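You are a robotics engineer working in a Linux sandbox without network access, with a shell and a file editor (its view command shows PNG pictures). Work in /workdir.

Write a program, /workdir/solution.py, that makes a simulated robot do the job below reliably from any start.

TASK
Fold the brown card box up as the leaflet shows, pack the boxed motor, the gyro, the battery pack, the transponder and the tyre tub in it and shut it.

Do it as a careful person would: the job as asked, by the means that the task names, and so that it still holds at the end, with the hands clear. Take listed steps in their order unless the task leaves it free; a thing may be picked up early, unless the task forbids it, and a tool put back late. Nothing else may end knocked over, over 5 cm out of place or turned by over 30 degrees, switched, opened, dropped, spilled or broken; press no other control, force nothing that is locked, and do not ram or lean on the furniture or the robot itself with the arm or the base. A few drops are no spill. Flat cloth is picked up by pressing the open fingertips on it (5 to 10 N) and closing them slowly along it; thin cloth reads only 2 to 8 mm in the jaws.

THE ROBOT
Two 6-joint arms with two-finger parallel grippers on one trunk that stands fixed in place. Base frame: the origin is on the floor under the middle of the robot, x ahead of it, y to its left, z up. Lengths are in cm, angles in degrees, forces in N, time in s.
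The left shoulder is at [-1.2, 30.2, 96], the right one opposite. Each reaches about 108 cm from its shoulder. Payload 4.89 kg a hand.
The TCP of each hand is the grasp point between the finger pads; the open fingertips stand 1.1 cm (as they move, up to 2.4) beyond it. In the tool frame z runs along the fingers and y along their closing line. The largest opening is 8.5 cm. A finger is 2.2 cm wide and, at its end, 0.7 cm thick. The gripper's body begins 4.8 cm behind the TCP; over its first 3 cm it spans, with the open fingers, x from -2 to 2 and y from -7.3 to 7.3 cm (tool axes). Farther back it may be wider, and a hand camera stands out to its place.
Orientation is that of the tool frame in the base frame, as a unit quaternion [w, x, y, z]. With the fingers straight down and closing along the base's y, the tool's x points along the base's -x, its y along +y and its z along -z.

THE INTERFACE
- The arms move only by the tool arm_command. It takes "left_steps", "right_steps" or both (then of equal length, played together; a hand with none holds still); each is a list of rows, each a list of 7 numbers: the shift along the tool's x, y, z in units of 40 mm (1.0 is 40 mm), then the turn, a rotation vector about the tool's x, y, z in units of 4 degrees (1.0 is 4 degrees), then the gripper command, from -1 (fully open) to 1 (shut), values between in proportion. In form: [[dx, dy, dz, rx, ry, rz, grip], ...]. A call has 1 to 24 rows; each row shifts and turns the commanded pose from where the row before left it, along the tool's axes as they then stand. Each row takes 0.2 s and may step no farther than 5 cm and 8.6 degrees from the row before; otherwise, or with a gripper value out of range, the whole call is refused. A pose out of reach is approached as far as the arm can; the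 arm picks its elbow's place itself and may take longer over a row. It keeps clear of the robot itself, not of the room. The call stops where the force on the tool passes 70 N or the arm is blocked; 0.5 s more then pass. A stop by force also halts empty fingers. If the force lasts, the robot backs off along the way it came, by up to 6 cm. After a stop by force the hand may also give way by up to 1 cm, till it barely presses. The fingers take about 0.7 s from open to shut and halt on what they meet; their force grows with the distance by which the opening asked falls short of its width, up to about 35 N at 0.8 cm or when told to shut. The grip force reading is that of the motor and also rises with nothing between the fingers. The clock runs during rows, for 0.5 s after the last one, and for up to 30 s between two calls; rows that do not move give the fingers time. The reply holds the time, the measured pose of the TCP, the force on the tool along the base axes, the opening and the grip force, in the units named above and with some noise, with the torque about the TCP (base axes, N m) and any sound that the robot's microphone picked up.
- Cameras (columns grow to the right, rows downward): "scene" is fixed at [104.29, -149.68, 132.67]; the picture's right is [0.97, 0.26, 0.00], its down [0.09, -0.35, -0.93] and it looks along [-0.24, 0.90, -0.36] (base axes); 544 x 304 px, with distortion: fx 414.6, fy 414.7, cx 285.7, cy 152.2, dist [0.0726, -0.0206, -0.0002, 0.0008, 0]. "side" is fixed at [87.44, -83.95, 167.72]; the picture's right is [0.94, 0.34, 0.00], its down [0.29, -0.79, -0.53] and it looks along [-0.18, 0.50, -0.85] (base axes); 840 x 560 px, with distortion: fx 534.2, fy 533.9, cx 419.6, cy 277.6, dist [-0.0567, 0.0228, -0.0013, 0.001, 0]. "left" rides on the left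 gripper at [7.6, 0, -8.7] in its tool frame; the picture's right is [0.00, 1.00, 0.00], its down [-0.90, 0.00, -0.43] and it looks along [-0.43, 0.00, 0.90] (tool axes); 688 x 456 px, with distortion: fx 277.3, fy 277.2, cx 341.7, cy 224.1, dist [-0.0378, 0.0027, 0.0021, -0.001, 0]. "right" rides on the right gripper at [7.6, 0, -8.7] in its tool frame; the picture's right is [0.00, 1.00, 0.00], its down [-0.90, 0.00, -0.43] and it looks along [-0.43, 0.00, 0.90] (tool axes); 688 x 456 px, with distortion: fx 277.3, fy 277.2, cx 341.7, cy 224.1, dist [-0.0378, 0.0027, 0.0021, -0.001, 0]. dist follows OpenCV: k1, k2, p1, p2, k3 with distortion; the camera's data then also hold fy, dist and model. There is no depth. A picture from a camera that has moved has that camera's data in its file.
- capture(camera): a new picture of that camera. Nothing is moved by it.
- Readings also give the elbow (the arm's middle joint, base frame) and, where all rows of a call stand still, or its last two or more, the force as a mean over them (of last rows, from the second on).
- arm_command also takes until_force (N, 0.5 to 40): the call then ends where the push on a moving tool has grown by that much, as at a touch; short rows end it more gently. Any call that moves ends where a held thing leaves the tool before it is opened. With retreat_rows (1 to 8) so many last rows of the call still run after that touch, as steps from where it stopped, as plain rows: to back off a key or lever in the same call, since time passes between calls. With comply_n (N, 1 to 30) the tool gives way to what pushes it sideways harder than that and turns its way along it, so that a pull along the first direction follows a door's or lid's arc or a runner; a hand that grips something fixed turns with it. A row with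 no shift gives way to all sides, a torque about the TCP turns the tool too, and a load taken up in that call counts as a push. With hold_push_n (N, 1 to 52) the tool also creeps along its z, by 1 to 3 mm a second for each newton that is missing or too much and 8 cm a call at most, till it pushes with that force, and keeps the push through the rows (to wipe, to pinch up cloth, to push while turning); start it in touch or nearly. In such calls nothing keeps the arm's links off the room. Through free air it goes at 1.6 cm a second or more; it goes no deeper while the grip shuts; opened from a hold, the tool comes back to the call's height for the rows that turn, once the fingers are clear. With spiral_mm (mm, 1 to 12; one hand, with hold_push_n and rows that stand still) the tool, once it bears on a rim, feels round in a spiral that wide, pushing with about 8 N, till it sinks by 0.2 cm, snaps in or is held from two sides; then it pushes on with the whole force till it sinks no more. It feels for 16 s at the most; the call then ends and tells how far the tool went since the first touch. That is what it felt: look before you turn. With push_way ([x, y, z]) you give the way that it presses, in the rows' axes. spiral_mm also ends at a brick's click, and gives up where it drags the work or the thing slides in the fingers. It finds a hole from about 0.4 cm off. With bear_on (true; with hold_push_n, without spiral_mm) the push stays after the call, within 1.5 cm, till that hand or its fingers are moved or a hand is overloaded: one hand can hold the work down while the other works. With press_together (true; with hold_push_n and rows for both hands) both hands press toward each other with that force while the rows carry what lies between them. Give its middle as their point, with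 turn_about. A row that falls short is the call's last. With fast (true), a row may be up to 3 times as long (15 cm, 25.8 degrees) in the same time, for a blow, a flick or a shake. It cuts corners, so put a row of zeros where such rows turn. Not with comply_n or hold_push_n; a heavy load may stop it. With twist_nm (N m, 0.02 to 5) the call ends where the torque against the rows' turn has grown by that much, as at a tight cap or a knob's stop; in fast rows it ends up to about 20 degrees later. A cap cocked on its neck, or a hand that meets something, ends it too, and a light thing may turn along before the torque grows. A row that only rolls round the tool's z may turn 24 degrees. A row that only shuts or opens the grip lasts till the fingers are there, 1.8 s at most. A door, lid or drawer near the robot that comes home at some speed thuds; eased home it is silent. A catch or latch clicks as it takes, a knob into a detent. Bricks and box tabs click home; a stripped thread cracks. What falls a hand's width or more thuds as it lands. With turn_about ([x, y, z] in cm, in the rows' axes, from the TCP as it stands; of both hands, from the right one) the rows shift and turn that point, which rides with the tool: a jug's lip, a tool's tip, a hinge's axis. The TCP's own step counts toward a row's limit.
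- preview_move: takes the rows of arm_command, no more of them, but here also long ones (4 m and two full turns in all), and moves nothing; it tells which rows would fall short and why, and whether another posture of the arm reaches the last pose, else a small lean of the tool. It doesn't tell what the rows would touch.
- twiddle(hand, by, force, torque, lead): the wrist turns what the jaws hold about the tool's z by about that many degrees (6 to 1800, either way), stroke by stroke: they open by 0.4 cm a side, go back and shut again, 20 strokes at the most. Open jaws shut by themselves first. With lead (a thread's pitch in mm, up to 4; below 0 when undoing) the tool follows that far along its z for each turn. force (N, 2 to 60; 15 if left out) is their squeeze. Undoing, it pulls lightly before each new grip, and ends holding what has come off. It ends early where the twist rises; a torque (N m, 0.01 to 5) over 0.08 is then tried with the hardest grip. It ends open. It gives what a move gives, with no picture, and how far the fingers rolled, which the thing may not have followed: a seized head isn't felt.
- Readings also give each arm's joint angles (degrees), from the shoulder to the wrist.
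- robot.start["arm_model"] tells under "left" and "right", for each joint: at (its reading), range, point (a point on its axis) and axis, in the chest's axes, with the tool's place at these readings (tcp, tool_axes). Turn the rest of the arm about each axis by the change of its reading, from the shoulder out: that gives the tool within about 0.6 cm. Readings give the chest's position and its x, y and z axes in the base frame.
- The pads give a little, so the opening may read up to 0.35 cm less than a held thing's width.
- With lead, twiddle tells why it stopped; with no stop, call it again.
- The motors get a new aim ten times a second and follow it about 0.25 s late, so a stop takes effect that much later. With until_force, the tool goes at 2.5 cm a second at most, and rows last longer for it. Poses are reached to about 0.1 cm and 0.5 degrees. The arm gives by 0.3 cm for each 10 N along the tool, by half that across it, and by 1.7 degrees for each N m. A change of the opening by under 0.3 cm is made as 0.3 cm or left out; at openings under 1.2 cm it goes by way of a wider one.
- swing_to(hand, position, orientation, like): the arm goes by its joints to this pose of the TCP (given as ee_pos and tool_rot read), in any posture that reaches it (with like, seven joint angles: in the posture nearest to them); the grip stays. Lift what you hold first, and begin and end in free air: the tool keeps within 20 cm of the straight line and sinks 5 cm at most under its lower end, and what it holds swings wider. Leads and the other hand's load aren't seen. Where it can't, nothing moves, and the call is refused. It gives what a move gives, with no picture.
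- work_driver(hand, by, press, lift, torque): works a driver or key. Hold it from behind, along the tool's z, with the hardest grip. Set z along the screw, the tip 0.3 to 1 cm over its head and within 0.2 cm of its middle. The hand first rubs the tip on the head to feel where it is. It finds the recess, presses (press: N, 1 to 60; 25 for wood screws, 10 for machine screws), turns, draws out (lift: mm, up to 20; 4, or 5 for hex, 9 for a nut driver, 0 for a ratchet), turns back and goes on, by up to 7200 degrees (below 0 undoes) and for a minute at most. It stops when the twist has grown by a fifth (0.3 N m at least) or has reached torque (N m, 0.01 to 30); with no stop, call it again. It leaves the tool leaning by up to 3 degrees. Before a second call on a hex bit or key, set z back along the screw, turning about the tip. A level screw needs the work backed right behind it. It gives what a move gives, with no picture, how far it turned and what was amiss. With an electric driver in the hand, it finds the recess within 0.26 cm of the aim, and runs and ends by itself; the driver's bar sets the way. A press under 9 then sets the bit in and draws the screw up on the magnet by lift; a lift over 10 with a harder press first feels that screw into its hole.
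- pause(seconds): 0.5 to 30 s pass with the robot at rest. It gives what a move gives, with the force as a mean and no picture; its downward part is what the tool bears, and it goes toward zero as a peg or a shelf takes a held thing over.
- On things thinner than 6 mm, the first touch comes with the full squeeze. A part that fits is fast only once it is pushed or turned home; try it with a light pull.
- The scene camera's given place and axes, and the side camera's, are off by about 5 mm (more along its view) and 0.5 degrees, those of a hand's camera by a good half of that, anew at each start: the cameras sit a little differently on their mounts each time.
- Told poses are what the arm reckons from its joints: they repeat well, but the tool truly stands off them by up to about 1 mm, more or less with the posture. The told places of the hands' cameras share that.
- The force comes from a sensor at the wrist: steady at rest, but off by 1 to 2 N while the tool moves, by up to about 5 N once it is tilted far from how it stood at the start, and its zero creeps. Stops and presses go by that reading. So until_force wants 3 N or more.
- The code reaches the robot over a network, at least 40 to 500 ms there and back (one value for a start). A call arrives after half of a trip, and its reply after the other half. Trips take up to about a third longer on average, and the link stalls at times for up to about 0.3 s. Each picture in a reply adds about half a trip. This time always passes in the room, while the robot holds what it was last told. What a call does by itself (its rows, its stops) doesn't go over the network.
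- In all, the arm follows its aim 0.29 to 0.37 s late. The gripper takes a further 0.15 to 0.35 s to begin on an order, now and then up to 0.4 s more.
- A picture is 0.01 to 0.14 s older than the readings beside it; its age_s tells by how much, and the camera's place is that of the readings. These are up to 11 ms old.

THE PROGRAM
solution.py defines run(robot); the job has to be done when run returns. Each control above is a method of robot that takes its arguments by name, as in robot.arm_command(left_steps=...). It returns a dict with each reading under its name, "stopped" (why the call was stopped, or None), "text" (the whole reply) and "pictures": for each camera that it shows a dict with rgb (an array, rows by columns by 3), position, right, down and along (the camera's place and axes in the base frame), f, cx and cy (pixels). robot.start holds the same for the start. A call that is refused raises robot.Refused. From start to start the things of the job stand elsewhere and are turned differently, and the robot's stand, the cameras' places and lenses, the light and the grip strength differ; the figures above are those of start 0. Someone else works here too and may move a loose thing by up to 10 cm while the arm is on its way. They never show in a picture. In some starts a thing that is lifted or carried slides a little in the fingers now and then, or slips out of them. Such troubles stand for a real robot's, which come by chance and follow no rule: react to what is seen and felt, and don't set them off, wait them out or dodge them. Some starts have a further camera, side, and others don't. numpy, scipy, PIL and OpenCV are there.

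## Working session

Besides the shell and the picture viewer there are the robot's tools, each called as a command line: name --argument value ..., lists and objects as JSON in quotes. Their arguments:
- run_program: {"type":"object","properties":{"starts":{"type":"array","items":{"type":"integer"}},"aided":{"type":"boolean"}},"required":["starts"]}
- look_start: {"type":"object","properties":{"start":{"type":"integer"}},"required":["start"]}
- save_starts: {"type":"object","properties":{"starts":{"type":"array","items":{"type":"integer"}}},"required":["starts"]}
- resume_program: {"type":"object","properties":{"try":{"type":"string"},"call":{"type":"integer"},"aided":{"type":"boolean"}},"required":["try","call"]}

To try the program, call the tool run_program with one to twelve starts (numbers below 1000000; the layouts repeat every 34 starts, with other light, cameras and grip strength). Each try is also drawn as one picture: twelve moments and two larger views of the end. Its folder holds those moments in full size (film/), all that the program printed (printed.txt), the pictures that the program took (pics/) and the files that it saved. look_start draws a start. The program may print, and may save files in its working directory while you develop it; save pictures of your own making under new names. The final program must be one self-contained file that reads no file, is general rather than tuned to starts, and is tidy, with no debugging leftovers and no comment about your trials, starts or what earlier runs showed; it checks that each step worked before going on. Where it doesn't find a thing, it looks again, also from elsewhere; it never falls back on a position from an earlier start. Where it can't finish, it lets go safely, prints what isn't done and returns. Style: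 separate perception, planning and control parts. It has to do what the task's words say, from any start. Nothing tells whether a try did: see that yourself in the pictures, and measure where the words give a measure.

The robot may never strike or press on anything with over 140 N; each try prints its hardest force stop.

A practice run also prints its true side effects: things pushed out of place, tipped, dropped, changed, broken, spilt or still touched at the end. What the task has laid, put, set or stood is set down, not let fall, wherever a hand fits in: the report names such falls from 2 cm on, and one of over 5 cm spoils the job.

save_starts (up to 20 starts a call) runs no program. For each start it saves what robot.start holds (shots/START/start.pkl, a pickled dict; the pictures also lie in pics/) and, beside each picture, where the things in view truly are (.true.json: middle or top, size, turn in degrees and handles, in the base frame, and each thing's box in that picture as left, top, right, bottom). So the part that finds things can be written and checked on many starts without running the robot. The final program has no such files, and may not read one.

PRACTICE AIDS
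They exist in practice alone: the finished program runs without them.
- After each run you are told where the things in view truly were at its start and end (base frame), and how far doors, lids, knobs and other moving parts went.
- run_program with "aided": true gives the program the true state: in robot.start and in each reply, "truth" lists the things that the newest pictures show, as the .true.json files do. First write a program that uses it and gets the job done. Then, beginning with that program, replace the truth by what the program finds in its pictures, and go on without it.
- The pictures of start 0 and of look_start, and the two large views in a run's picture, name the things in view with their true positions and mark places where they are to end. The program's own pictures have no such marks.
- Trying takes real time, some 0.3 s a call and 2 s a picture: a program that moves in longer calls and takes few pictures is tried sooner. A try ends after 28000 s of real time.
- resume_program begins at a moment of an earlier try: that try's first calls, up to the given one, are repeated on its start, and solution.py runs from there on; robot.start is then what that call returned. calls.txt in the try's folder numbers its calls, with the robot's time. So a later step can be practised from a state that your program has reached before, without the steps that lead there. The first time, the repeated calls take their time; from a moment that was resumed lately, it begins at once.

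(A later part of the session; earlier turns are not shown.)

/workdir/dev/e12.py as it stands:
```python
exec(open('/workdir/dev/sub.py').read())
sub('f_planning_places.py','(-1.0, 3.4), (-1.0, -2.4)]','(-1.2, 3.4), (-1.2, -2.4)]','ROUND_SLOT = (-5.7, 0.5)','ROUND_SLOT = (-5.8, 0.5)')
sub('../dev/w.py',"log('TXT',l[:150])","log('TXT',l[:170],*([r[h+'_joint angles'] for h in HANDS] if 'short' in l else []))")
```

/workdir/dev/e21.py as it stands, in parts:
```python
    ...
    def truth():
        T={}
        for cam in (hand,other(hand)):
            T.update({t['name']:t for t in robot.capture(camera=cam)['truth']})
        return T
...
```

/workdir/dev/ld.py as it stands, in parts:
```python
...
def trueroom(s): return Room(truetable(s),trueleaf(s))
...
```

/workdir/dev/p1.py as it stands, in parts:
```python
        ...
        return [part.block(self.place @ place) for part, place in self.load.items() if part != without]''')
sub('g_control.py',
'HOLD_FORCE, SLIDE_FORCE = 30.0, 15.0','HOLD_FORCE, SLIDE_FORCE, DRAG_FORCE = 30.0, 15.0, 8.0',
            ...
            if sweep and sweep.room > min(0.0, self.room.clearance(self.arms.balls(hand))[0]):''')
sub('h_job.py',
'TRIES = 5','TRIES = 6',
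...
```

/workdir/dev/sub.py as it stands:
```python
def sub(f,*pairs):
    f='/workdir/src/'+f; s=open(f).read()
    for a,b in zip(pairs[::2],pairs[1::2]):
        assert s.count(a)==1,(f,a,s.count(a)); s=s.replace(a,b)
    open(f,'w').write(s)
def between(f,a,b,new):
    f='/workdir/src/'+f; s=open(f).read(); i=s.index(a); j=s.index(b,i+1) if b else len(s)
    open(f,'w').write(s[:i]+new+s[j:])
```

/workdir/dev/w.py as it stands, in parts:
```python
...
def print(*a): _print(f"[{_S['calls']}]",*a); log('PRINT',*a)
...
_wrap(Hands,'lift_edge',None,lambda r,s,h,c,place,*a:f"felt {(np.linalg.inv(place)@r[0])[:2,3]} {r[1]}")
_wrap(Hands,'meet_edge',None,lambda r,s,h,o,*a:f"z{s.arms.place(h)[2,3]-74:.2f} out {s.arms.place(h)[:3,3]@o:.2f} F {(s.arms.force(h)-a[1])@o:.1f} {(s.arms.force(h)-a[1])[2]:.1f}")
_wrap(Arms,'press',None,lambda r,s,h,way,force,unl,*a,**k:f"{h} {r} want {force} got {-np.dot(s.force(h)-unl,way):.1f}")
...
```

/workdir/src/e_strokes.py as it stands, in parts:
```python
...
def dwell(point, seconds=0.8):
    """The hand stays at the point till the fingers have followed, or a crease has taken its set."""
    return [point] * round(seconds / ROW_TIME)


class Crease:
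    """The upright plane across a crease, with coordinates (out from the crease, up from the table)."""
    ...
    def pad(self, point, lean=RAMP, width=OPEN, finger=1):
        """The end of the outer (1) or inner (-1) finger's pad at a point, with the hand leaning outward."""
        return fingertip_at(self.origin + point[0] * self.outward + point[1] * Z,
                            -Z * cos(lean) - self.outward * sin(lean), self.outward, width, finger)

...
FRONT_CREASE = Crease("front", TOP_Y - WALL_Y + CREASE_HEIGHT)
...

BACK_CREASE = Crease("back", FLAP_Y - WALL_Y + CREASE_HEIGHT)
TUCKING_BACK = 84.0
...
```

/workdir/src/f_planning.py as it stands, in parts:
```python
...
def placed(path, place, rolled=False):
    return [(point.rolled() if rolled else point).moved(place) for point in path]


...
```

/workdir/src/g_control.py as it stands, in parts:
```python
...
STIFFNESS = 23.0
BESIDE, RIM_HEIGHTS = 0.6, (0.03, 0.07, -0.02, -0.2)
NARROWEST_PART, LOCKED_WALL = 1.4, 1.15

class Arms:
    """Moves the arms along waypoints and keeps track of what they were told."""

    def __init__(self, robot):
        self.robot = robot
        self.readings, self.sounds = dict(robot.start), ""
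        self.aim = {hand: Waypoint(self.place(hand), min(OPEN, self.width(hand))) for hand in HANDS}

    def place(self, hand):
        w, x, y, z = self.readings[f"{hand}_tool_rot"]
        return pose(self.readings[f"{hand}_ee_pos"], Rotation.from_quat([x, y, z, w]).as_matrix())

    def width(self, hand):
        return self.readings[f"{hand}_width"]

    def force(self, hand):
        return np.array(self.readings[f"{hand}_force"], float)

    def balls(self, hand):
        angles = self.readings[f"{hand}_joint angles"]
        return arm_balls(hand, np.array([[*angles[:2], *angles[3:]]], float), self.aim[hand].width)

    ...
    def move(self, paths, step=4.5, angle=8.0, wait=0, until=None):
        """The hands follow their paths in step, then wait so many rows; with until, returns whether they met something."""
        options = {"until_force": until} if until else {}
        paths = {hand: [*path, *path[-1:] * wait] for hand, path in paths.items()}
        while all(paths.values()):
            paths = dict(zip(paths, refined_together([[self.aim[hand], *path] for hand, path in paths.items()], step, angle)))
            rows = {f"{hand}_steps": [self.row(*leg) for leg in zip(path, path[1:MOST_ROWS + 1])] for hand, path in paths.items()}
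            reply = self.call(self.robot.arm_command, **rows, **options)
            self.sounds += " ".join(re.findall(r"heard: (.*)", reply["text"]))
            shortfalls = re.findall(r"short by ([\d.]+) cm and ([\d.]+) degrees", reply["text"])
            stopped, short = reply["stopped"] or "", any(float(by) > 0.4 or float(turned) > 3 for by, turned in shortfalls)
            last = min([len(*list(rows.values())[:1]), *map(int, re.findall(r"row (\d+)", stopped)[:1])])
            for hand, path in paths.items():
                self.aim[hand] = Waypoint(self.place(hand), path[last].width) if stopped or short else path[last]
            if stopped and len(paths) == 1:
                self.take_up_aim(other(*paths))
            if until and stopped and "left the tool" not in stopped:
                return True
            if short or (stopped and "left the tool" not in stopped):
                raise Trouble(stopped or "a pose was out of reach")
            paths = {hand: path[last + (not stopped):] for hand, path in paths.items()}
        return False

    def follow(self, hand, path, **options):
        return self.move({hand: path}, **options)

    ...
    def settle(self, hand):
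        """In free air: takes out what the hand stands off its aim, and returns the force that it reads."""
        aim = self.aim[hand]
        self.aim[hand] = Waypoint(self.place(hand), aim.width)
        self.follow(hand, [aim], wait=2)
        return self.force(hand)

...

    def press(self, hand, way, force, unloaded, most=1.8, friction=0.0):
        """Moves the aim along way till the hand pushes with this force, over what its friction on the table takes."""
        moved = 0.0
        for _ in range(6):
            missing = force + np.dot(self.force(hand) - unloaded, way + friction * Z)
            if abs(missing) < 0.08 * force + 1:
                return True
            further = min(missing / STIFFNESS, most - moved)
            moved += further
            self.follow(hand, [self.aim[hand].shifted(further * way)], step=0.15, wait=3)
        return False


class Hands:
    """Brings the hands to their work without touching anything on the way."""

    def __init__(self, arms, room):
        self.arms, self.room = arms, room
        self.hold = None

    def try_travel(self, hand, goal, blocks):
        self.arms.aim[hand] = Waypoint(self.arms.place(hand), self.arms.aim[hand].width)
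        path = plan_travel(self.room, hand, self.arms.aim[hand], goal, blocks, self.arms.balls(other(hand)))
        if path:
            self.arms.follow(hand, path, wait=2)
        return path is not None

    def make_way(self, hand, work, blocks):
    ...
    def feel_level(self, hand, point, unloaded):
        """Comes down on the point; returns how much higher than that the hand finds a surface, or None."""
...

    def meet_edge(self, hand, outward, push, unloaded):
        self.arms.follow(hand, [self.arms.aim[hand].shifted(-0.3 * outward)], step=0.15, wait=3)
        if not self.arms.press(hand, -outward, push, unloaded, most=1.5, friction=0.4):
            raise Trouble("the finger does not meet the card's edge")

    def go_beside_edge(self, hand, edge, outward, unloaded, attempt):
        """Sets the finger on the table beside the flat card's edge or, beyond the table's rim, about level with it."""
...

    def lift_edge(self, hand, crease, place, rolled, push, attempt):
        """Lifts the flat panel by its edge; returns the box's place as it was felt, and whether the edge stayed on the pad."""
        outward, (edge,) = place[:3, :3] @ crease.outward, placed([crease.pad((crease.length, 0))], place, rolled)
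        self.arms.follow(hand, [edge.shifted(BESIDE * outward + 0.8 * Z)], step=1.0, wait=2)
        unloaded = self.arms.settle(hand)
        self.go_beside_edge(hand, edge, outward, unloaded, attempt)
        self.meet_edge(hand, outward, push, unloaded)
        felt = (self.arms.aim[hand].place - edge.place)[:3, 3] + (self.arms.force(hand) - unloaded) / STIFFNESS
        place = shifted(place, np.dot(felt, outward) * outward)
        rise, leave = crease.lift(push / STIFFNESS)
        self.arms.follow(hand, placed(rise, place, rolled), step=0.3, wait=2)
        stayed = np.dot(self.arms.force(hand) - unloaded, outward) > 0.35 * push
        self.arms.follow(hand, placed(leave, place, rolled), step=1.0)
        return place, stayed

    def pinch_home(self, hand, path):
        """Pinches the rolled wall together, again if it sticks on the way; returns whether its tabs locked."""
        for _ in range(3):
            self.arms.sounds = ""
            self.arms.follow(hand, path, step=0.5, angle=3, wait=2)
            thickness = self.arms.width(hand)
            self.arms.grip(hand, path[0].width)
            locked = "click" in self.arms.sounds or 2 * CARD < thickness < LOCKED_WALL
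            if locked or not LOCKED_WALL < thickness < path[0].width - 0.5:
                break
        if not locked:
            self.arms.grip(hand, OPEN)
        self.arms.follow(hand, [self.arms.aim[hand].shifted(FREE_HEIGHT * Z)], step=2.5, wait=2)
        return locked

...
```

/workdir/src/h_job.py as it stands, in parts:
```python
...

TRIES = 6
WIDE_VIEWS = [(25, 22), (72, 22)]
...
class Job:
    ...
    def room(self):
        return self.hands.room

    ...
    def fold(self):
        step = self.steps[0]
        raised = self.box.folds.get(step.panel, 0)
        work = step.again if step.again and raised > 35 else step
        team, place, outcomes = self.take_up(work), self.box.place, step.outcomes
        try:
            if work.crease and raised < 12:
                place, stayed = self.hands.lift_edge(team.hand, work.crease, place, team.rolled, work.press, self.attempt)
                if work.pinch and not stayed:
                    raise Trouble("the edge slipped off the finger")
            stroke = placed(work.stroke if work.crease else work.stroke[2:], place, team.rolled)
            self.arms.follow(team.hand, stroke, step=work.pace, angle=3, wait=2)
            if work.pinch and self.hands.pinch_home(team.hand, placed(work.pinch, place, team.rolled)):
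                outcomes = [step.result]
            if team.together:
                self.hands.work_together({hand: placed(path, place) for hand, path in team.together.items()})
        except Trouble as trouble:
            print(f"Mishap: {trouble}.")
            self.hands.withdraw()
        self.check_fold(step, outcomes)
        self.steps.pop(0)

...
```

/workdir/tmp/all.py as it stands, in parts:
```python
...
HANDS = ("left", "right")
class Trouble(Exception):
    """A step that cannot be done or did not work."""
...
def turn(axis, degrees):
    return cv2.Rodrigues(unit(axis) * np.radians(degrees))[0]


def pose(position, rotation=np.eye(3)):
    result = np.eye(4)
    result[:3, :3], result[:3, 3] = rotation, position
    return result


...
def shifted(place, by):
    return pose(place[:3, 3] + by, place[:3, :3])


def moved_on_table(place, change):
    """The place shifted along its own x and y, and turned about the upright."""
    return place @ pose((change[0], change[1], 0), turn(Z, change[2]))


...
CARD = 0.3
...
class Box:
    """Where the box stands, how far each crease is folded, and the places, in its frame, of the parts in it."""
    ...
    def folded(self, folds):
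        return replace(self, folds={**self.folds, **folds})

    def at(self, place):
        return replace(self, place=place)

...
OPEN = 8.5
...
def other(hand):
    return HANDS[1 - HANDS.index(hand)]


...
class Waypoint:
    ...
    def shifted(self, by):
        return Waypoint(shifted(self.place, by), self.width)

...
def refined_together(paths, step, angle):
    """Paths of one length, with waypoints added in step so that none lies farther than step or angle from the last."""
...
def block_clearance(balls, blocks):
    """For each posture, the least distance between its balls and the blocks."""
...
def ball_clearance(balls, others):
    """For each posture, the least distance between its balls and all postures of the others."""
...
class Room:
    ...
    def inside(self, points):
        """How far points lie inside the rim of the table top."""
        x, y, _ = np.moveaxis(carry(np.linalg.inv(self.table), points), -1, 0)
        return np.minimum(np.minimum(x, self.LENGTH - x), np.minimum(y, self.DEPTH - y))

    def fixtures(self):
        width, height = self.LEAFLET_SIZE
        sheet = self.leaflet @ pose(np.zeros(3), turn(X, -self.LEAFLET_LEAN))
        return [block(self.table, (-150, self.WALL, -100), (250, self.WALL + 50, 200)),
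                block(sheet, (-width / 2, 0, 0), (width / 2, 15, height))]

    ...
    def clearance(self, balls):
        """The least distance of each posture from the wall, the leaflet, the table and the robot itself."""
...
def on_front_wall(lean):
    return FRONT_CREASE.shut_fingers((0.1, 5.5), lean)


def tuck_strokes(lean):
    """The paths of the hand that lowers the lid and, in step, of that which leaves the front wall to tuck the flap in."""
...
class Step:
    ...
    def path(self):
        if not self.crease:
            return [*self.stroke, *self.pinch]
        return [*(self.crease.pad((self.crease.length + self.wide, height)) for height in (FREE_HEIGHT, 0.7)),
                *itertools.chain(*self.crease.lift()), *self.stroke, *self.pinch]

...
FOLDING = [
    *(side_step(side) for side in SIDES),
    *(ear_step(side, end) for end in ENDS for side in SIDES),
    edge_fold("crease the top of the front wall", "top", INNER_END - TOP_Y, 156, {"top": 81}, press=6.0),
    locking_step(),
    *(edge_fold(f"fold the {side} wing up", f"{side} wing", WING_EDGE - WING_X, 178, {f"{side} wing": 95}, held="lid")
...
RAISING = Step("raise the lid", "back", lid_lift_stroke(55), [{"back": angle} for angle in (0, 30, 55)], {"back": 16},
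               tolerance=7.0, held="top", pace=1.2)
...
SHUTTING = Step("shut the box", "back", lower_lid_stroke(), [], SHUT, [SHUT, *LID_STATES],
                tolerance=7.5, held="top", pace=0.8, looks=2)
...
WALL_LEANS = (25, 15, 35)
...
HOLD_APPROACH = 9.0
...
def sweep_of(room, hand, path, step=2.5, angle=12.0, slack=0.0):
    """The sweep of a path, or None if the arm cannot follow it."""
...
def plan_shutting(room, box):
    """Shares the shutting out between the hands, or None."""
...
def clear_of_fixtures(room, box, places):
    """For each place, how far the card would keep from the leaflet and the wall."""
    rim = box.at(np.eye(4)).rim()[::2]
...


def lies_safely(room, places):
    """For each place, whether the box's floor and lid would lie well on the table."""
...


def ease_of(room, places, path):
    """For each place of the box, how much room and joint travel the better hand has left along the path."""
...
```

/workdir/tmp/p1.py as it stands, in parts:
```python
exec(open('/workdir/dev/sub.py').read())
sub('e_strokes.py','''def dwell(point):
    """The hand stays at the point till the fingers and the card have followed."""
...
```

```bash
cd /workdir/dev; grep -n "class Trouble" -A3 ../src/*.py; cat > _e.py <<'E'
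exec(open('/workdir/dev/sub.py').read())
between('g_control.py','    def press(self','class Hands:','''    def press(self, hand, way, force, unloaded, most=1.8, friction=0.0):
        """Moves the aim along way till the hand pushes with this force, over what its friction on the table takes."""
        def missing():
            return force + np.dot(self.force(hand) - unloaded, way + friction * Z)

        moved = 0.0
        for _ in range(6):
            if abs(missing()) < 0.08 * force + 1:
                break
            further = min(missing() / STIFFNESS * (1.0 if missing() > 0 else 0.6), most - moved)
            moved += further
            self.follow(hand, [self.aim[hand].shifted(further * way)], step=0.15, wait=3)
        return missing() < 0.4 * force


''')
between('g_control.py','    def meet_edge(self','    def lift_edge(self','''    def meet_edge(self, hand, edge, outward, push, unloaded):
        """Moves the finger in till it bears on something; returns how far outside the expected edge that is."""
        self.arms.follow(hand, [self.arms.aim[hand].shifted(-0.3 * outward)], step=0.15, wait=3)
        if not self.arms.press(hand, -outward, push, unloaded, most=1.5, friction=0.4):
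            raise Trouble("the finger does not meet the card's edge")
        return np.dot((self.arms.place(hand) - edge.place)[:3, 3], outward)

    def bear_on_edge(self, hand, edge, outward, push, unloaded, attempt):
        """Brings the finger to bear on the flat card's edge: from the table or, beyond its rim, about level with it."""
        def go(*spots):
            self.arms.follow(hand, [edge.shifted(out * outward + up * Z) for out, up in spots], step=0.4, wait=2)

        overhang = -self.room.inside(edge.place[:3, 3] + OPEN / 2 * outward)
        is_free = overhang > FREE_OVERHANGS[attempt % len(FREE_OVERHANGS)]
        level = None if is_free else self.feel_level(hand, edge.shifted(BESIDE * outward), unloaded)
        go((BESIDE, -0.3 if level is None else level - 0.15))
        out = self.meet_edge(hand, edge, outward, push, unloaded) - 0.45
        if is_free or (level is not None and (out < 0 or overhang < -2.5)):
            return
        # What the finger has met may be the rim or the card; the level just behind it tells which.
        go((out + 0.85, -0.3 if level is None else level), (out + 0.85, 0.8), (out, 0.8))
        self.arms.settle(hand)
        level = max(self.feel_level(hand, edge.shifted(out * outward), unloaded) or 0.0, -0.1)
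        if level < CARD / 2:
            go((out, level - 0.15))
        else:
            height = min(level - CARD, 0.1) + RIM_HEIGHTS[(attempt - int(overhang > 0.3)) % len(RIM_HEIGHTS)]
            go((out, 0.8), (out + 0.85, 0.8), (out + 0.85, height))
            self.arms.settle(hand)
        self.meet_edge(hand, edge, outward, push, unloaded)

''')
sub('g_control.py','''        self.go_beside_edge(hand, edge, outward, unloaded, attempt)
        self.meet_edge(hand, outward, push, unloaded)
''','''        self.bear_on_edge(hand, edge, outward, push, unloaded, attempt)
''','''BESIDE, RIM_HEIGHTS = 0.6, (0.03, 0.07, -0.02, -0.2)''','''BESIDE, RIM_HEIGHTS, FREE_OVERHANGS = 0.6, (0.03, 0.07, -0.02, -0.2), (2.0, 3.0, 1.0)''',
'''    def pinch_home(self, hand, path):
        """Pinches the rolled wall together, again if it sticks on the way; returns whether its tabs locked."""''','''    def pinch_home(self, hand, path, rocking):
        """Pinches the rolled wall together, rocking while it sticks on the way; returns whether its tabs locked."""''',
'''            thickness = self.arms.width(hand)
''','''            for _ in range(6):
                if "click" not in self.arms.sounds and self.arms.width(hand) > LOCKED_WALL:
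                    self.arms.follow(hand, rocking, step=0.5, angle=3)
            thickness = self.arms.width(hand)
''',
'''            if short or (stopped and "left the tool" not in stopped):
                raise Trouble(stopped or "a pose was out of reach")
''','''            if stopped and "left the tool" not in stopped:
                raise Trouble(stopped)
            if short:
                raise OutOfReach("a pose was out of reach")
''',
'''        if path:
            self.arms.follow(hand, path, wait=2)
        return path is not None
''','''        with suppress(OutOfReach):
            if path:
                self.arms.follow(hand, path, wait=2)
            return path is not None
        return False
''',
'''class Arms:
''','''class OutOfReach(Trouble):
    """An arm has stopped short of a pose without meeting anything."""


class Arms:
''')
sub('e_strokes.py','''BACK_CREASE = Crease(''','''def rocking_stroke():
    """Rocking the shut fingers walks the inner wall's edge on where their squeeze alone is too weak."""
    return [*dwell(FRONT_CREASE.pad((0.3, 1.05), 5, 0.0)), *dwell(FRONT_CREASE.pad((0.2, 1.05), -2, 0.0))]


BACK_CREASE = Crease(''')
sub('h_job.py','''            if work.pinch and self.hands.pinch_home(team.hand, placed(work.pinch, place, team.rolled)):
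''','''            pinch, rocking = (placed(path, place, team.rolled) for path in (work.pinch, rocking_stroke()))
            if pinch and self.hands.pinch_home(team.hand, pinch, rocking):
''','TRIES = 6','TRIES = 8')
sub('../dev/w.py','''lambda r,s,h,o,*a:f"z{s.arms.place(h)[2,3]-74:.2f} out {s.arms.place(h)[:3,3]@o:.2f} F {(s.arms.force(h)-a[1])@o:.1f} {(s.arms.force(h)-a[1])[2]:.1f}")''','''lambda r,s,h,e,o,*a:f"z{s.arms.place(h)[2,3]-74:.2f} out {r:.2f} F {(s.arms.force(h)-a[1])@o:.1f} {(s.arms.force(h)-a[1])[2]:.1f} over {-s.room.inside(e.place[:3,3]+OPEN/2*o):.1f}")''')
E
python _e.py; cat ../src/f_planning.py
```

```text
../src/a_geometry.py:21:class Trouble(Exception):
../src/a_geometry.py-22-    """A step that cannot be done or did not work."""
../src/a_geometry.py-23-
../src/a_geometry.py-24-
# ======================================================================================
# Planning: which hand does what, and how it gets there
# ======================================================================================

ENOUGH_ROOM = 2.5
LEAST_ROOM = 0.6
HOLD_APPROACH = 9.0
ARM_GAP = 1.0


@dataclass
class Sweep:
    """A path of one arm with the space that it takes."""
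    hand: str
    path: list
    balls: tuple
    room: float


def sweep_of(room, hand, path, step=2.5, angle=12.0, slack=0.0):
    """The sweep of a path, or None if the arm cannot follow it."""
    fine = refined(path, step, angle)
    joints = joints_for(hand, [point.place for point in fine], slack)
    if np.isnan(joints).any() or (len(fine) > 1 and np.abs(np.diff(joints, axis=0)).max() > 60):
        return None
    balls = arm_balls(hand, joints, [point.width for point in fine])
    return Sweep(hand, path, balls, room.clearance(balls).min())


def is_clear(room, hand, path, blocks, slack=0.0):
    """Whether the arm can follow the path close by the blocks."""
    sweep = sweep_of(room, hand, path, 2.0, slack=slack)
    return bool(sweep) and sweep.room > LEAST_ROOM * (1 - slack) and block_clearance(sweep.balls, blocks).min() > -0.3 - slack


def balls_at(hand, points):
    return arm_balls(hand, joints_for(hand, [point.place for point in points], slack=1.0),
                     [point.width for point in points])


def joined(*groups):
    """Several groups of balls as one posture."""
    return (np.concatenate([centres.reshape(-1, 3) for centres, _ in groups])[None],
            np.concatenate([np.tile(radii, len(centres)) for centres, radii in groups]))


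def thinned(balls, spacing=2.0):
    """The postures that differ from the last kept one by more than spacing."""
    centres, radii = balls
    kept = [centres[0]]
    for posture in centres[1:]:
        if all(np.abs(posture - earlier).max() > spacing for earlier in kept):
            kept.append(posture)
    return np.array(kept), radii + spacing / 4


def standing_on(point, lean, way, roll):
    """Shut fingers that lean toward way and stand with their lowest edge over a point of a level face."""
    along = -Z * cos(lean) - heading(way) * sin(lean)
    corner = (FINGER_THICKNESS if roll % 180 else PAD_HALF_WIDTH) * sin(lean)
    return fingertip_at(point + corner * Z, along, turn(along, roll) @ heading(way + 90), 0.0)


def flat_holds(spots):
    """Shut fingers that stand on the spots of a flat panel and lean every way, with their costs."""
    leans = [(0, way) for way in (0, 45)] + list(itertools.product((18, 32, 45), range(0, 360, 30)))
    for spot, (lean, way), roll in itertools.product(spots, leans, (0, 90, 180, 270)):
        yield (lean / (56 if roll % 180 else 90) + 0.04 * np.hypot(*(spot - np.mean(spots, 0))),
               standing_on(np.array([*spot, CARD]), lean, way, roll))


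def wall_holds():
    """Shut fingers that bear on the top of the front wall, with their costs."""
    for rank, lean in enumerate(WALL_LEANS):
        yield from ((0.3 * rank, point) for point in (on_front_wall(lean), on_front_wall(lean).rolled()))


@cache
def holds_on(panel):
    """The costs and the poses of all holds on a panel."""
    costs, points = zip(*(flat_holds(HOLD_SPOTS[panel]) if panel in HOLD_SPOTS else wall_holds()))
    return np.array(costs), np.array([point.place for point in points])


def hold_room(room, hand, places, blocks, work):
    """The clearance of each holding pose, on the card and above it, from all that is about."""
    least = np.full(len(places), -np.inf)
    raised = places.copy()
    raised[:, 2, 3] += HOLD_APPROACH
    low, high = joints_for(hand, places), joints_for(hand, raised)
    fine = np.flatnonzero(np.abs(low - high).max(1) < 40)
    if len(fine):
        balls = arm_balls(hand, low[fine], 0.0)
        least[fine] = np.minimum.reduce([room.clearance(balls), room.clearance(arm_balls(hand, high[fine], 0.0)),
                                         block_clearance(balls, blocks) + 1.0])
        fine = fine[least[fine] > LEAST_ROOM]
    if len(fine):
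        finish = (work.balls[0][-1:], work.balls[1])
        least[fine] = np.minimum.reduce([least[fine], ball_clearance(arm_balls(hand, low[fine], 0.0), thinned(work.balls)),
                                         ball_clearance(arm_balls(hand, high[fine], 0.0), finish)])
    return least


def placed(path, place, rolled=False):
    return [(point.rolled() if rolled else point).moved(place) for point in path]


@dataclass
class Teamwork:
    """The hand that works a step, which way round it does, and where the other holds; all in the box's frame.

    together holds the paths, by hand, on which both go on afterwards, if any; balls are the space that they take.
    """
    hand: str
    rolled: bool
    hold: Waypoint
    balls: tuple
    together: dict = None


def plan_fold(room, box, step):
    """Shares a fold out between the hands, or None."""
    works = [(sweep_of(room, hand, placed(step.path, box.place, rolled)), rolled) for hand in HANDS for rolled in (False, True)]
    works = sorted((pair for pair in works if pair[0] and pair[0].room > LEAST_ROOM), key=lambda pair: -pair[0].room)
    blocks = [block for folds in step.passes for block in box.folded(folds).blocks(without=(step.held,))]
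    costs, places = holds_on(step.held)
    best = (-np.inf, None)
    on_table = room.inside((box.place @ places)[:, :3] @ (0, 0, tip_length(0.0), 1)) > 2.4
    for work, rolled in works:
        least = hold_room(room, other(work.hand), box.place @ places, blocks, work)
        scores = np.where(on_table & (least > LEAST_ROOM), 2 * np.minimum(least, min(work.room, ENOUGH_ROOM)) - costs, -np.inf)
        if scores.max() > best[0]:
            hold = Waypoint(places[scores.argmax()], 0.0)
            taken = joined(work.balls, balls_at(other(work.hand), [hold.moved(box.place)]))
            best = (scores.max(), Teamwork(work.hand, rolled, hold, taken))
    return best[1]


def plan_shutting(room, box):
    """Shares the shutting out between the hands, or None."""
    best = (LEAST_ROOM, None)
    for rank, lean in enumerate(WALL_LEANS):
        lid_path, flap_path = tuck_strokes(lean)
        hold = on_front_wall(lean)
        lid_path, flap_path = refined_together([[SHUTTING.path[0], *SHUTTING.path, *lid_path],
                                                [hold.shifted(HOLD_APPROACH * Z), *[hold] * len(SHUTTING.path), *flap_path]], 3, 12)
        for hand, rolled, turned in itertools.product(HANDS, (False, True), (False, True)):
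            first = sweep_of(room, hand, placed(lid_path, box.place, rolled), 9, 30)
            second = first and sweep_of(room, other(hand), placed(flap_path, box.place, turned), 9, 30)
            if second:
                apart = min(ball_clearance((one[None], first.balls[1]), (two[None], second.balls[1]))[0]
                            for one, two in zip(first.balls[0], second.balls[0]))
                score = min(first.room, second.room, apart, ENOUGH_ROOM) - 0.3 * rank
                if score > best[0]:
                    paths = [placed(path, np.eye(4), way) for path, way in zip(tuck_strokes(lean), (rolled, turned))]
                    best = (score, Teamwork(hand, rolled, hold.rolled() if turned else hold, joined(first.balls, second.balls),
                                            dict(zip((hand, other(hand)), paths))))
    return best[1]


def plan_step(room, box, step):
    return plan_shutting(room, box) if step is SHUTTING else plan_fold(room, box, step)


def joint_leg(first, last):
    return np.linspace(first, last, 2 + int((np.abs(last - first) * (1, 1, 1, 0.5, 0.5, 0.3)).max() / 1.5))


def search_route(ends, is_free):
    """Postures that lead from one end to the other by free legs, found by growing a tree from each; or None."""
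    random, trees = np.random.default_rng(0), [[[end]] for end in ends]
    for attempt in range(900):
        near, far = trees[::-1] if attempt % 2 else trees
        branch = near[int(len(near) * random.random() ** 2)]
        stride = random.choice((6, 14, 30)) * ((0, -0.3, 0, 0, 0, 0) + random.normal(size=6) * (1, 0.7, 0.7, 1, 0.7, 1))
        stop = np.clip(branch[-1] + stride, JOINT_LOW + 3, JOINT_HIGH - 8)
        if is_free(stop, stop) and is_free(branch[-1], stop):
            near.append([*branch, stop])
            meeting = min(far, key=lambda candidate: np.abs(candidate[-1] - stop).max())
            if is_free(stop, meeting[-1]):
                stops = [*branch, stop, *meeting[::-1]][::-1 if attempt % 2 else 1]
                route = [0]
                while route[-1] < len(stops) - 1:
                    route.append(next(index for index in range(len(stops) - 1, 0, -1)
                                      if index == route[-1] + 1 or is_free(stops[route[-1]], stops[index])))
                return [stops[index] for index in route]
    return None


def plan_travel(room, hand, start, goal, blocks, other_balls=None):
    """A path through free air from one waypoint to another, or None."""
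    ends = joints_for(hand, [start.place, goal.place], slack=1.0)
    if np.isnan(ends).any() or (other_balls and ball_clearance(balls_at(hand, [goal]), other_balls)[0] < 0):
        return None
    blocks = [*blocks, room.slab()]

    def free_room(joints):
        least = np.inf
        for width in {start.width, goal.width}:
            balls = arm_balls(hand, joints, width)
            least = np.minimum(least, np.minimum(room.clearance(balls), block_clearance(balls, blocks)))
            if other_balls:
                least = np.minimum(least, ball_clearance(balls, other_balls) - ARM_GAP)
        return least

    at_ends = free_room(ends) - 0.15

    def is_free(*stops):
        if np.isnan(stops).any():
            return False
        joints = np.concatenate([joint_leg(first, last) for first, last in zip(stops, stops[1:])])
        needed = np.minimum(ENOUGH_ROOM, (at_ends + 0.04 * np.abs(joints[:, None] - ends).max(2)).min(1))
        return np.isfinite(joints_for(hand, arm_chain(hand, joints)[-1], slack=1.0)).all() and (free_room(joints) >= needed).all()

    tops = [joints_for(hand, [shifted(point.place, rise * Z) for point in (start, goal)]) for rise in (6, 12, 20, 30)]
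    routes = ([ends[0], *between, ends[1]] for between in [[], *(top[part] for top in tops for part in ([0], [1], [0, 1]))])
    route = next((route for route in routes if is_free(*route)), None) or search_route(ends, is_free)
    if route is None:
        return None
    path = [start]
    for place in arm_chain(hand, np.concatenate([joint_leg(*leg) for leg in zip(route, route[1:])]))[-1][:-1]:
        if not is_near(path[-1].place, place, 2.4, 4.5):
            path.append(Waypoint(place, goal.width))
    return path[1:] + [goal]


def rest_places(room, hand, start, work, other_balls):
    """Poses for a hand that is not needed, clear of the other's work, the best first."""
    bends = ((-25, 120), (-15, 105), (0, 90), (-25, 105), (-20, 90), (-15, 80))
    joints = np.array([(swivel, lift, elbow, lift + elbow, 90, 0)
                       for swivel in range(-70, 60, 10) for lift, elbow in bends], float)
    balls, places = arm_balls(hand, joints, OPEN), arm_chain(hand, joints)[-1]
    least = np.minimum.reduce([3 * room.clearance(balls), ball_clearance(balls, thinned(work, 4.0)) - ARM_GAP,
                               3 * ball_clearance(balls, other_balls)])
    order = np.argsort(np.linalg.norm(places[:, :3, 3] - start.place[:3, 3], axis=1) / 8 - np.minimum(least, 15))
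    return [Waypoint(places[index], start.width) for index in order if least[index] > ENOUGH_ROOM][:6]


def view_places(room, hand, start, target, distance, blocks, wide=None, unlike=()):
    """Poses from which the hand's camera sees the target past its fingers, with their costs, the best first.

    wide is the direction that the long side of the picture should have, if any; unlike holds poses to keep away from.
    """
    leans = [(0, 0), *itertools.product((15, 30, 45, 58), range(0, 360, 30))]
    places, costs = [], []
    for (lean, way), roll in itertools.product(leans, range(0, 360, 30)):
        sight = -Z * cos(lean) - heading(way) * sin(lean)
        rotation = frame(sight, heading(roll)) @ turn(Y, CLEAR_SIGHT)
        places.append(pose(target - distance * sight - rotation @ CAMERA_PLACE, rotation))
        costs.append(lean / 20 + (0 if wide is None else 4 * (1 - np.dot(wide, rotation[:, 1]) ** 2)))
    joints = joints_for(hand, places, slack=-0.5)
    fine = np.flatnonzero(np.isfinite(joints[:, 0]))
    if not len(fine):
        return []
    balls = arm_balls(hand, joints[fine], OPEN)
    fine = fine[np.minimum(room.clearance(balls), block_clearance(balls, blocks)) > 2 * ENOUGH_ROOM]
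    views = [(costs[index] + gap(start.place, places[index])[1] / 150
              + sum(max(0.0, 100 - gap(place, places[index])[1]) / 25
                    + 15 * max(0.0, place[:3, 2] @ places[index][:3, 2] - cos(45)) for place in unlike),
              Waypoint(places[index], start.width)) for index in fine]
    return sorted(views, key=lambda view: view[0])


def sight_balls(view, target):
    """Balls that cover what a camera at this pose needs free to see the target."""
    eye = carry(view.place, CAMERA_PLACE)
    return np.linspace(eye, target, 6)[None], np.linspace(4, 14, 6)
```

```bash
cd /workdir; cat dev/fake.py | cut -c1-220
```

```text
import sys,pickle,time,os; os.environ.setdefault('OMP_NUM_THREADS','1'); os.environ.setdefault('OPENBLAS_NUM_THREADS','1')
exec(open('/workdir/dev/ld.py').read())
class Fake:
    class Refused(Exception): pass
    def __init__(s,start):
        s.start=pickle.load(open(f'/workdir/shots/{start}/start.pkl','rb')); s.t=0; s.calls=0; s.pics=0; s.room=trueroom(start); t=truth(start)
        s.T={h:pose(s.start[h+'_ee_pos'],Rotation.from_quat(np.roll(s.start[h+'_tool_rot'],-1)).as_matrix()) for h in HANDS}
        s.w={h:8.5 for h in HANDS}; P=lambda n:pose([*t[n]['centre'][:2],74],turn(Z,t[n]['yaw']))
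        s.box=P('brown card box'); s.parts={p:P(p.name) for p in PARTS}; s.held={}; s.extra={h:np.zeros(3) for h in HANDS}; s.thick=0; s.sliding=None; s.log=[]
    def tip(s,h): return carry(s.T[h],tip_length(s.w[h])*Z)
    def rep(s,stopped=None):
        r=dict(stopped=stopped,text='',clock=s.t)
        for h,T in s.T.items():
            q=joints_for(h,[T],slack=1.5)[0]; assert not np.isnan(q).any(),(h,T)
            r.update({h+'_ee_pos':T[:3,3].copy(),h+'_tool_rot':np.roll(Rotation.from_matrix(T[:3,:3]).as_quat(),1),h+'_width':s.held[h][2] if h in s.held else s.w[h],
              h+'_force':[0,0,0],h+'_joint angles':[*q[:2],0,*q[2:]],h+'_grasp_force':0})
        return r
    def arm_command(s,left_steps=None,right_steps=None,until_force=None,**kw):
        s.calls+=1
        for h,rows in(('left',left_steps),('right',right_steps)):
            if not rows: continue
            assert len(rows)<=24
            for r in rows:
                r=np.array(r); assert np.linalg.norm(r[:3])*4<=5 and np.linalg.norm(r[3:6])*4<=8.6,r
                if until_force==4 and r is not None and s.held.get(h,[0])[0] and (s.T[h]@s.held[h][1])[2,3]<74.2: break
                s.T[h]=s.T[h]@pose(r[:3]*4,Rotation.from_rotvec(np.radians(r[3:6]*4)).as_matrix()); s.w[h]=(1-r[6])*4.25
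                if h in s.held and s.w[h]>.5:
                    p,M,_=s.held.pop(h)
                    if p: Q=s.T[h]@M; s.parts[p]=pose([*Q[:2,3],74],turn(Z,bearing(Q[:3,0])))
                elif h not in s.held and s.w[h]<.1:
                    for p,Q in s.parts.items():
                        if np.linalg.norm(s.tip(h)-Q[:3,3]-Z)<2.2: s.held[h]=(p,np.linalg.inv(s.T[h])@Q,3.)
                    b=carry(np.linalg.inv(s.box),s.tip(h))
                    if np.linalg.norm(b[:2]-(0,-7.3))<.9 and b[2]<3.2: s.held[h]=(None,None,.93)
            n=len(rows)
        s.t+=.2*n+.8
        return s.rep("force" if until_force and until_force<6 else None)
    def capture(s,camera): s.pics+=1; return dict(text='',pictures={camera:None})
def fake_run(start,mode=""):
    f=Fake(start); saved=dict(m.__dict__); J=m.Job; H=m.Hands; keep=(J.slide,J.carry_out,J.take_up,H.lift_edge,m.Arms.press); log=f.log
    class Pic:
        def __init__(s,c,*a): s.camera=c
    m.Picture=Pic; m.find_room=lambda p:f.room; m.find_leaflet=lambda *a:f.room.leaflet
    m.find_box=lambda p,r,last=None:(last.at(f.box) if last else Box(f.box)) if p else None; m.track_box=lambda p,r,b:b.at(f.box); m.has_moved=lambda *a:False; m.calibrate=lambda p,r,b,mo:(log.append(f'cal{len(p)}') or b
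    m.find_part=lambda p,r,b,part,*a:f.parts[part] if p else None; m.fold_state=lambda p,r,b,n,o:{k:b.folds[k] for k in o[0]}
    m.usual_warmths=lambda *a:{}; H.lift_edge=lambda s,h,c,place,*a:(place,True); m.Arms.press=lambda *a,**k:True
    def slide(s,sl):
        a,b=sl.path[1].place,sl.path[-2].place; M=b@np.linalg.inv(a); old=f.box
        new=M@f.box if s.box.is_locked else pose(f.box[:3,3]+.74*(b-a)[:3,3],turn(Z,.38*bearing(M[:3,0]))@f.box[:3,:3])
        def fb(p,r,last=None): f.box=new; return last.at(new) if p else None
        m.find_box=fb; keep[0](s,sl); r=rel(f.room.table,new); log.append(f'S{sl.hand[0]}{r[0]:.0f},{r[1]:.0f},{wrapped(r[2]-90):.0f}')
    def move_part(s,t):
        into_box=t.goal[2,3]>74.1
        r=rel(f.room.table,t.goal); lean=np.degrees(np.arccos(-t.grasp.place[2,2]))
        log.append(f"{t.part.name[:3]}{t.hand[0].upper()}{lean:.0f}h{t.height:.0f}"+('@%.0f,%.0f,%.0f'%tuple(rel(f.box,t.goal)*(1,1,1/90)) if into_box else f'>{r[0]:.0f},{r[1]:.0f}')); keep[1](s,t)
    dr=H.drag
    def drag(s,h,path,force,step):
        dr(s,h,path,force,step)
        if force==DRAG_FORCE:
            p=min(f.parts,key=lambda p:np.linalg.norm(f.parts[p][:3,3]-path[0].place[:3,3])); f.parts[p]=shifted(f.parts[p],.7*(path[-1].place-path[0].place)[:3,3])
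            log.append(f"D{p.name[:3]}{h[0]}{np.degrees(np.arccos(-path[0].place[2,2])):.0f}>%.0f,%.0f"%tuple(rel(f.room.table,f.parts[p])[:2]))
    H.drag=drag
    def take_up(s,st):
        t=keep[2](s,st); log.append(t.hand[0]+'%.0f'%(np.degrees(np.arccos(min(1,-t.hold.place[2,2])))/10)); return t
    J.slide,J.carry_out,J.take_up=slide,move_part,take_up
    m.print=lambda t:log.append('['+t[:90]+']') if 'folded, p' not in t else log.append('OK')
    t=time.time(); pn,ini,si=J.pack_next,J.__init__,J.settle_in; fn=f'/workdir/tmp/pk{start}.pkl'
    if mode=='save':
        def pack_next(s):
            pickle.dump((f.T,f.w,f.box,{p.name:q for p,q in f.parts.items()},s.box.folds),open(fn,'wb')); raise SystemExit
        J.pack_next=pack_next
    if mode=='load':
        f.T,f.w,f.box,parts,folds=pickle.load(open(fn,'rb')); f.parts={p:parts[p.name] for p in PARTS}; f.start.update(f.rep())
        def init(s,r): ini(s,r); s.box=Box(f.box,folds); s.loose=dict(f.parts); s.steps=list(m.CLOSING)
        J.__init__=init; J.settle_in=lambda s:None
    try: m.run(f)
    except SystemExit: pass
    finally:
        J.pack_next,J.__init__,J.settle_in=pn,ini,si; log[:]=[x for i,x in enumerate(log) if x not in log[max(0,i-2):i] or len(x)<4]
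        H.drag=dr; J.slide,J.carry_out,J.take_up,H.lift_edge,m.Arms.press=keep; m.__dict__.update(saved)
        print(start,' '.join(log),f'| sim {f.t:.0f} calls {f.calls} pics {f.pics} cpu {time.time()-t:.0f}',flush=True)
if __name__=='__main__':
    for a in eval(sys.argv[1]): fake_run(a,*sys.argv[2:])
```

```bash
cd /workdir/dev; cat ld.py; cat > _t.py <<'E'
exec(open('/workdir/dev/ld.py').read())
import time
for st in (26,11):
    room=trueroom(st); t=truth(st)['brown card box']
    box=Box(pose([*t['centre'][:2],74],turn(Z,t['yaw'])))
    for s in FOLDING+[RAISING]: box=box.folded(s.result)
    res=[]
    for u in range(30,56,3):
      row=''
      for v in (8,11,14,17):
        for a in (10,20,30,40,50):
            place=moved_on_table(room.table,(u,v,90+a))
            ok=lies_safely(room,place[None])[0] and clear_of_fixtures(room,box,place[None])[0]>1
            e=min(ease_of(room,place[None],p)[0] for p in [SHUTTING.path,*tuck_strokes(25)]) if ok else -9
            row+=' ' if not ok else ('#' if plan_shutting(room,box.at(place)) else '.') if e>0.5 else '_'
        row+='|'
      print(st,u,row,flush=True)
E
timeout 550 python _t.py
```

```text
import sys,types,pickle,time,glob,json,os
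os.environ.setdefault('OMP_NUM_THREADS','1')
sys.path.insert(0,'/workdir/dev')
import numpy as np, cv2
from vis import truth,loadpic
m=types.ModuleType('sol'); sys.modules['sol']=m
exec(compile('\n\n'.join(open(f).read() for f in sorted(glob.glob('/workdir/src/*.py'))),'/workdir/tmp/all.py','exec'),m.__dict__)
open('/workdir/tmp/all.py','w').write('\n\n'.join(open(f).read() for f in sorted(glob.glob('/workdir/src/*.py'))))
from sol import *
np.set_printoptions(precision=2,suppress=True,linewidth=200)
def startpics(s,side=False):
    d=pickle.load(open(f'/workdir/shots/{s}/start.pkl','rb'))
    return [Picture(c,p) for c,p in d['pictures'].items() if side or c!='side']
D={1:10,3:10,9:10,16:10,23:5,26:5}
def truetable(s): s%=34; return pose(74*Z,turn(Z,0 if s in(4,11,26,28) else -45))@pose([20,15+D.get(s,0),0])
def trueleaf(s):
    l=truth(s%34).get("card box leaflet")
    if not l: return truetable(s)@pose((50,34.8,0))
    R=turn(Z,l['yaw']); c=np.array([*l['centre'][:2],74.])
    return pose(c,R)@pose((0,-7.2,0))
def trueroom(s): return Room(truetable(s),trueleaf(s))
def runpics(run,first=1,last=9999):
    out=[]
    for f in sorted(glob.glob(f'/workdir/runs/{run}/pics/[0-9][0-9][0-9]*_*.png')):
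        n,c=os.path.basename(f)[:-4].split('_')[:2]
        if first<=int(n)<=last: p=Picture(c,loadpic(f)); p.n=int(n); out.append(p)
    return out
def rel(A,B):
    M=np.linalg.inv(A)@B; return np.array([M[0,3],M[1,3],bearing(M[:3,0])])
def callpics(run):
    """pictures by call number"""
    calls=[int(l.split()[0]) for l in open(f'/workdir/runs/{run}/calls.txt') if 'capture' in l]
    fs=[f for f in sorted(glob.glob(f'/workdir/runs/{run}/pics/[0-9][0-9][0-9]*_*.png'),key=lambda f:int(os.path.basename(f).split('_')[0])) if not os.path.basename(f).startswith('000')]
    return dict(zip(calls[-len(fs):],fs))
def pic(f,mounts={},warm={}):
    c=os.path.basename(f)[:-4].split('_')[1]; return Picture(c,loadpic(f),mounts.get(c,np.eye(4)),warm.get(c))
def mount(t,r): return pose(t,Rotation.from_rotvec(r,degrees=True).as_matrix())
def overlay(p,box,marks=True,room=None,col=(0,255,0)):
    im=np.uint8(p.rgb[:,:,::-1]).copy(); M=box.motions()
    for n,pa in PANELS.items():
        for u in p.project(carry(M[n],pa.rim[0])):
            if np.isfinite(u).all(): cv2.circle(im,tuple(np.int32(u*16)),12,col,-1,cv2.LINE_AA,4)
    if marks:
        for u in m.outline_marks(p,p.cardness(room),box,5)[1]: cv2.circle(im,tuple(np.int32(u*16)),24,(0,0,255),-1,cv2.LINE_AA,4)
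    return im
def sheet(ims,cols=3,s=.7,labels=None,out='/workdir/tmp/m.png'):
    ims=[cv2.resize(i,(int(688*s),int(456*s)),interpolation=cv2.INTER_AREA) for i in ims]
    for i,l in zip(ims,labels or []): cv2.putText(i,str(l),(5,18),0,.6,(255,0,255),2)
    while len(ims)%cols: ims.append(ims[0]*0)
    cv2.imwrite(out,np.vstack([np.hstack(ims[i:i+cols]) for i in range(0,len(ims),cols)]))
def folds_after(n):
    f={}
    for s in FOLDING[:n]: f.update(s.result)
    return f
26 30 _    |__   |___  |____ |
26 33 _    |__   |___  |____ |
26 36 _    |__   |___  |____ |
26 39 _    |_.   |_._  |_.__ |
26 42 .    |._   |.__  |_._. |
26 45 .    |._   |.__  |.__. |
26 48 .    |._   |.__  |.__. |
26 51 .    |._   |...  |.... |
26 54 _    |__   |__.  |__.. |
11 30 _    |__   |___  |____ |
11 33 _    |__   |___  |____ |
11 36 _    |__   |___  |___. |
11 39 _    |__   |___  |_._. |
11 42 #    |._   |._.  |.__. |
11 45 #    |#_   |._.  |.__. |
11 48 #    |#_   |._.  |._.# |
11 51 .    |._   |._#  |._.. |
11 54 _    |__   |__.  |__.. |
```

```bash
cd /workdir/dev; grep "plan_place\|slide ->\|take_up" ../runs/068_start26/log.txt | tail -9 | cut -c1-160; grep "plan_place\|slide ->" ../runs/078_start26/log.txt ../runs/078_start11/log.txt ../runs/070_start45/log.txt| cut -c1-160; cat > _t.py <<'E'
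exec(open('/workdir/dev/ld.py').read())
def detail(room,box):
    out=[]
    for rank, lean in enumerate(WALL_LEANS):
        lid_path, flap_path = tuck_strokes(lean)
        hold = on_front_wall(lean)
        lid_path, flap_path = refined_together([[SHUTTING.path[0], *SHUTTING.path, *lid_path],
                                                [hold.shifted(HOLD_APPROACH * Z), *[hold] * len(SHUTTING.path), *flap_path]], 3, 12)
        for hand, rolled, turned in itertools.product(HANDS, (False, True), (False, True)):
            first = sweep_of(room, hand, placed(lid_path, box.place, rolled), 9, 30)
            second = first and sweep_of(room, other(hand), placed(flap_path, box.place, turned), 9, 30)
            if second:
                ap=[ball_clearance((one[None], first.balls[1]), (two[None], second.balls[1]))[0] for one, two in zip(first.balls[0], second.balls[0])]
                c=room.clearance(first.balls)
                out.append((min(first.room,second.room,min(ap)),f"lean{lean} {hand} {rolled:d}{turned:d} first {first.room:.1f}@{c.argmin()}/{len(c)} fix {block_clearance(first.balls,room.fixtures()).min():.1f} second {second.room:.1f} apart {min(ap):.1f}@{np.argmin(ap)}"))
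    return sorted(out)[::-1][:2]
for st in (26,):
    room=trueroom(st); t=truth(st)['brown card box']
    box=Box(pose([*t['centre'][:2],74],turn(Z,t['yaw'])))
    for s in FOLDING+[RAISING]: box=box.folded(s.result)
    for k in [(42,12,114),(42,8,100),(45,8,100),(48,11,100),(42,14,120),(45,17,135),(51,14,120),(48,17,140)]:
        print(k,[x[1] for x in detail(room,box.at(moved_on_table(room.table,k)))])
E
timeout 550 python _t.py
```

```text
[337 896s] take_up ======== fold the flap up
[350 928s] take_up -> right rolled False hold [-4.   14.28  2.8 ] lean 45 cpu1
[369 977s] plan_place -> 2 steps (39.2,14.8,115) cpu3
[717 1826s] take_up ======== raise the lid
[718 1831s] take_up TROUBLE a pose was out of reach
[725 1847s] take_up ======== raise the lid
[737 1877s] take_up -> right rolled False hold [ 0.   -8.13  7.86] lean 15 cpu0
[746 1906s] take_up ======== shut the box
[759 1940s] take_up -> right rolled False hold [ 0.   -8.53  7.71] lean 25 cpu1
../runs/078_start26/log.txt:[4 10s] plan_place -> 13 steps none cpu18
../runs/078_start26/log.txt:[4 10s] plan_place -> 12 steps none cpu7
../runs/078_start26/log.txt:[4 10s] plan_place -> 1 steps (54.0,13.5,99) cpu1
../runs/078_start26/log.txt:[15 60s] slide -> (53.9,14.5,98)boxerr [0.18 0.17] 0.2 cpu0
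../runs/078_start26/log.txt:[25 78s] slide -> (53.9,13.9,99)boxerr [0.27 0.19] -0.6 cpu1
../runs/078_start26/log.txt:[76 205s] plan_place -> 12 steps none cpu10
../runs/078_start26/log.txt:[76 205s] plan_place -> 11 steps none cpu8
../runs/078_start26/log.txt:[76 205s] plan_place -> 1 steps (54.0,7.5,99) cpu1
../runs/078_start26/log.txt:[88 246s] slide -> (53.9,9.1,97)boxerr [0.19 0.17] -0.8 cpu1
../runs/078_start26/log.txt:[99 265s] slide -> (53.9,8.0,98)boxerr [0.14 0.19] 0.0 cpu0
../runs/078_start26/log.txt:[245 664s] plan_place -> 6 steps none cpu9
../runs/078_start26/log.txt:[245 664s] plan_place -> 5 steps (42.0,12.0,112) cpu5
../runs/078_start26/log.txt:[269 734s] slide -> (43.7,11.3,111)boxerr [0.11 0.11] -0.1 cpu0
../runs/078_start26/log.txt:[280 752s] slide -> (42.5,11.7,112)boxerr [0.15 0.03] -0.8 cpu1
../runs/078_start11/log.txt:[4 10s] plan_place -> 13 steps none cpu10
../runs/078_start11/log.txt:[4 10s] plan_place -> 12 steps (36.0,13.5,119) cpu16
../runs/078_start11/log.txt:[28 102s] slide -> (39.1,14.6,116)boxerr [ 0.11 -0.23] 0.5 cpu1
../runs/078_start11/log.txt:[39 126s] slide -> (36.6,14.0,120)boxerr [-0.05  0.03] -0.3 cpu1
../runs/078_start11/log.txt:[263 727s] plan_place -> 6 steps none cpu5
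../runs/078_start11/log.txt:[263 727s] plan_place -> 5 steps (40.0,13.5,110) cpu5
../runs/078_start11/log.txt:[287 796s] slide -> (39.5,14.2,110)boxerr [0.14 0.04] -0.4 cpu0
../runs/070_start45/log.txt:[4 10s] plan_place -> 13 steps (42.0,9.0,104) cpu20
../runs/070_start45/log.txt:[29 96s] slide -> (44.3,11.0,103)boxerr [ 0.05 -0.17] 0.4 cpu1
../runs/070_start45/log.txt:[40 116s] slide -> (42.4,9.5,103)boxerr [ 0.05 -0.14] -0.4 cpu1
../runs/070_start45/log.txt:[449 1267s] plan_place -> 2 steps (48.0,15.0,124) cpu5
../runs/070_start45/log.txt:[464 1308s] plan_place -> 2 steps (47.8,15.0,124) cpu5
(42, 12, 114) ['lean35 right 11 first -0.1@8/55 fix 18.7 second 4.2 apart 4.5@54', 'lean35 right 10 first -0.1@8/55 fix 18.7 second 4.2 apart 4.5@54']
(42, 8, 100) ['lean15 right 11 first 1.7@8/55 fix 21.0 second 10.0 apart -1.1@3', 'lean15 right 01 first 1.7@8/55 fix 24.4 second 10.0 apart -1.1@3']
(45, 8, 100) ['lean15 right 11 first 1.4@8/55 fix 21.0 second 10.0 apart -0.7@3', 'lean15 right 01 first 1.4@8/55 fix 24.4 second 10.0 apart -0.7@3']
(48, 11, 100) ['lean15 right 11 first 1.3@8/55 fix 18.1 second 10.0 apart -2.9@4', 'lean15 right 01 first 1.3@8/55 fix 21.6 second 10.0 apart -2.9@4']
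(42, 14, 120) ['lean35 right 11 first -0.6@8/55 fix 17.6 second 1.5 apart 4.7@43', 'lean35 right 10 first -0.6@8/55 fix 17.6 second 1.5 apart 4.7@43']
(45, 17, 135) []
(51, 14, 120) []
(48, 17, 140) []
```

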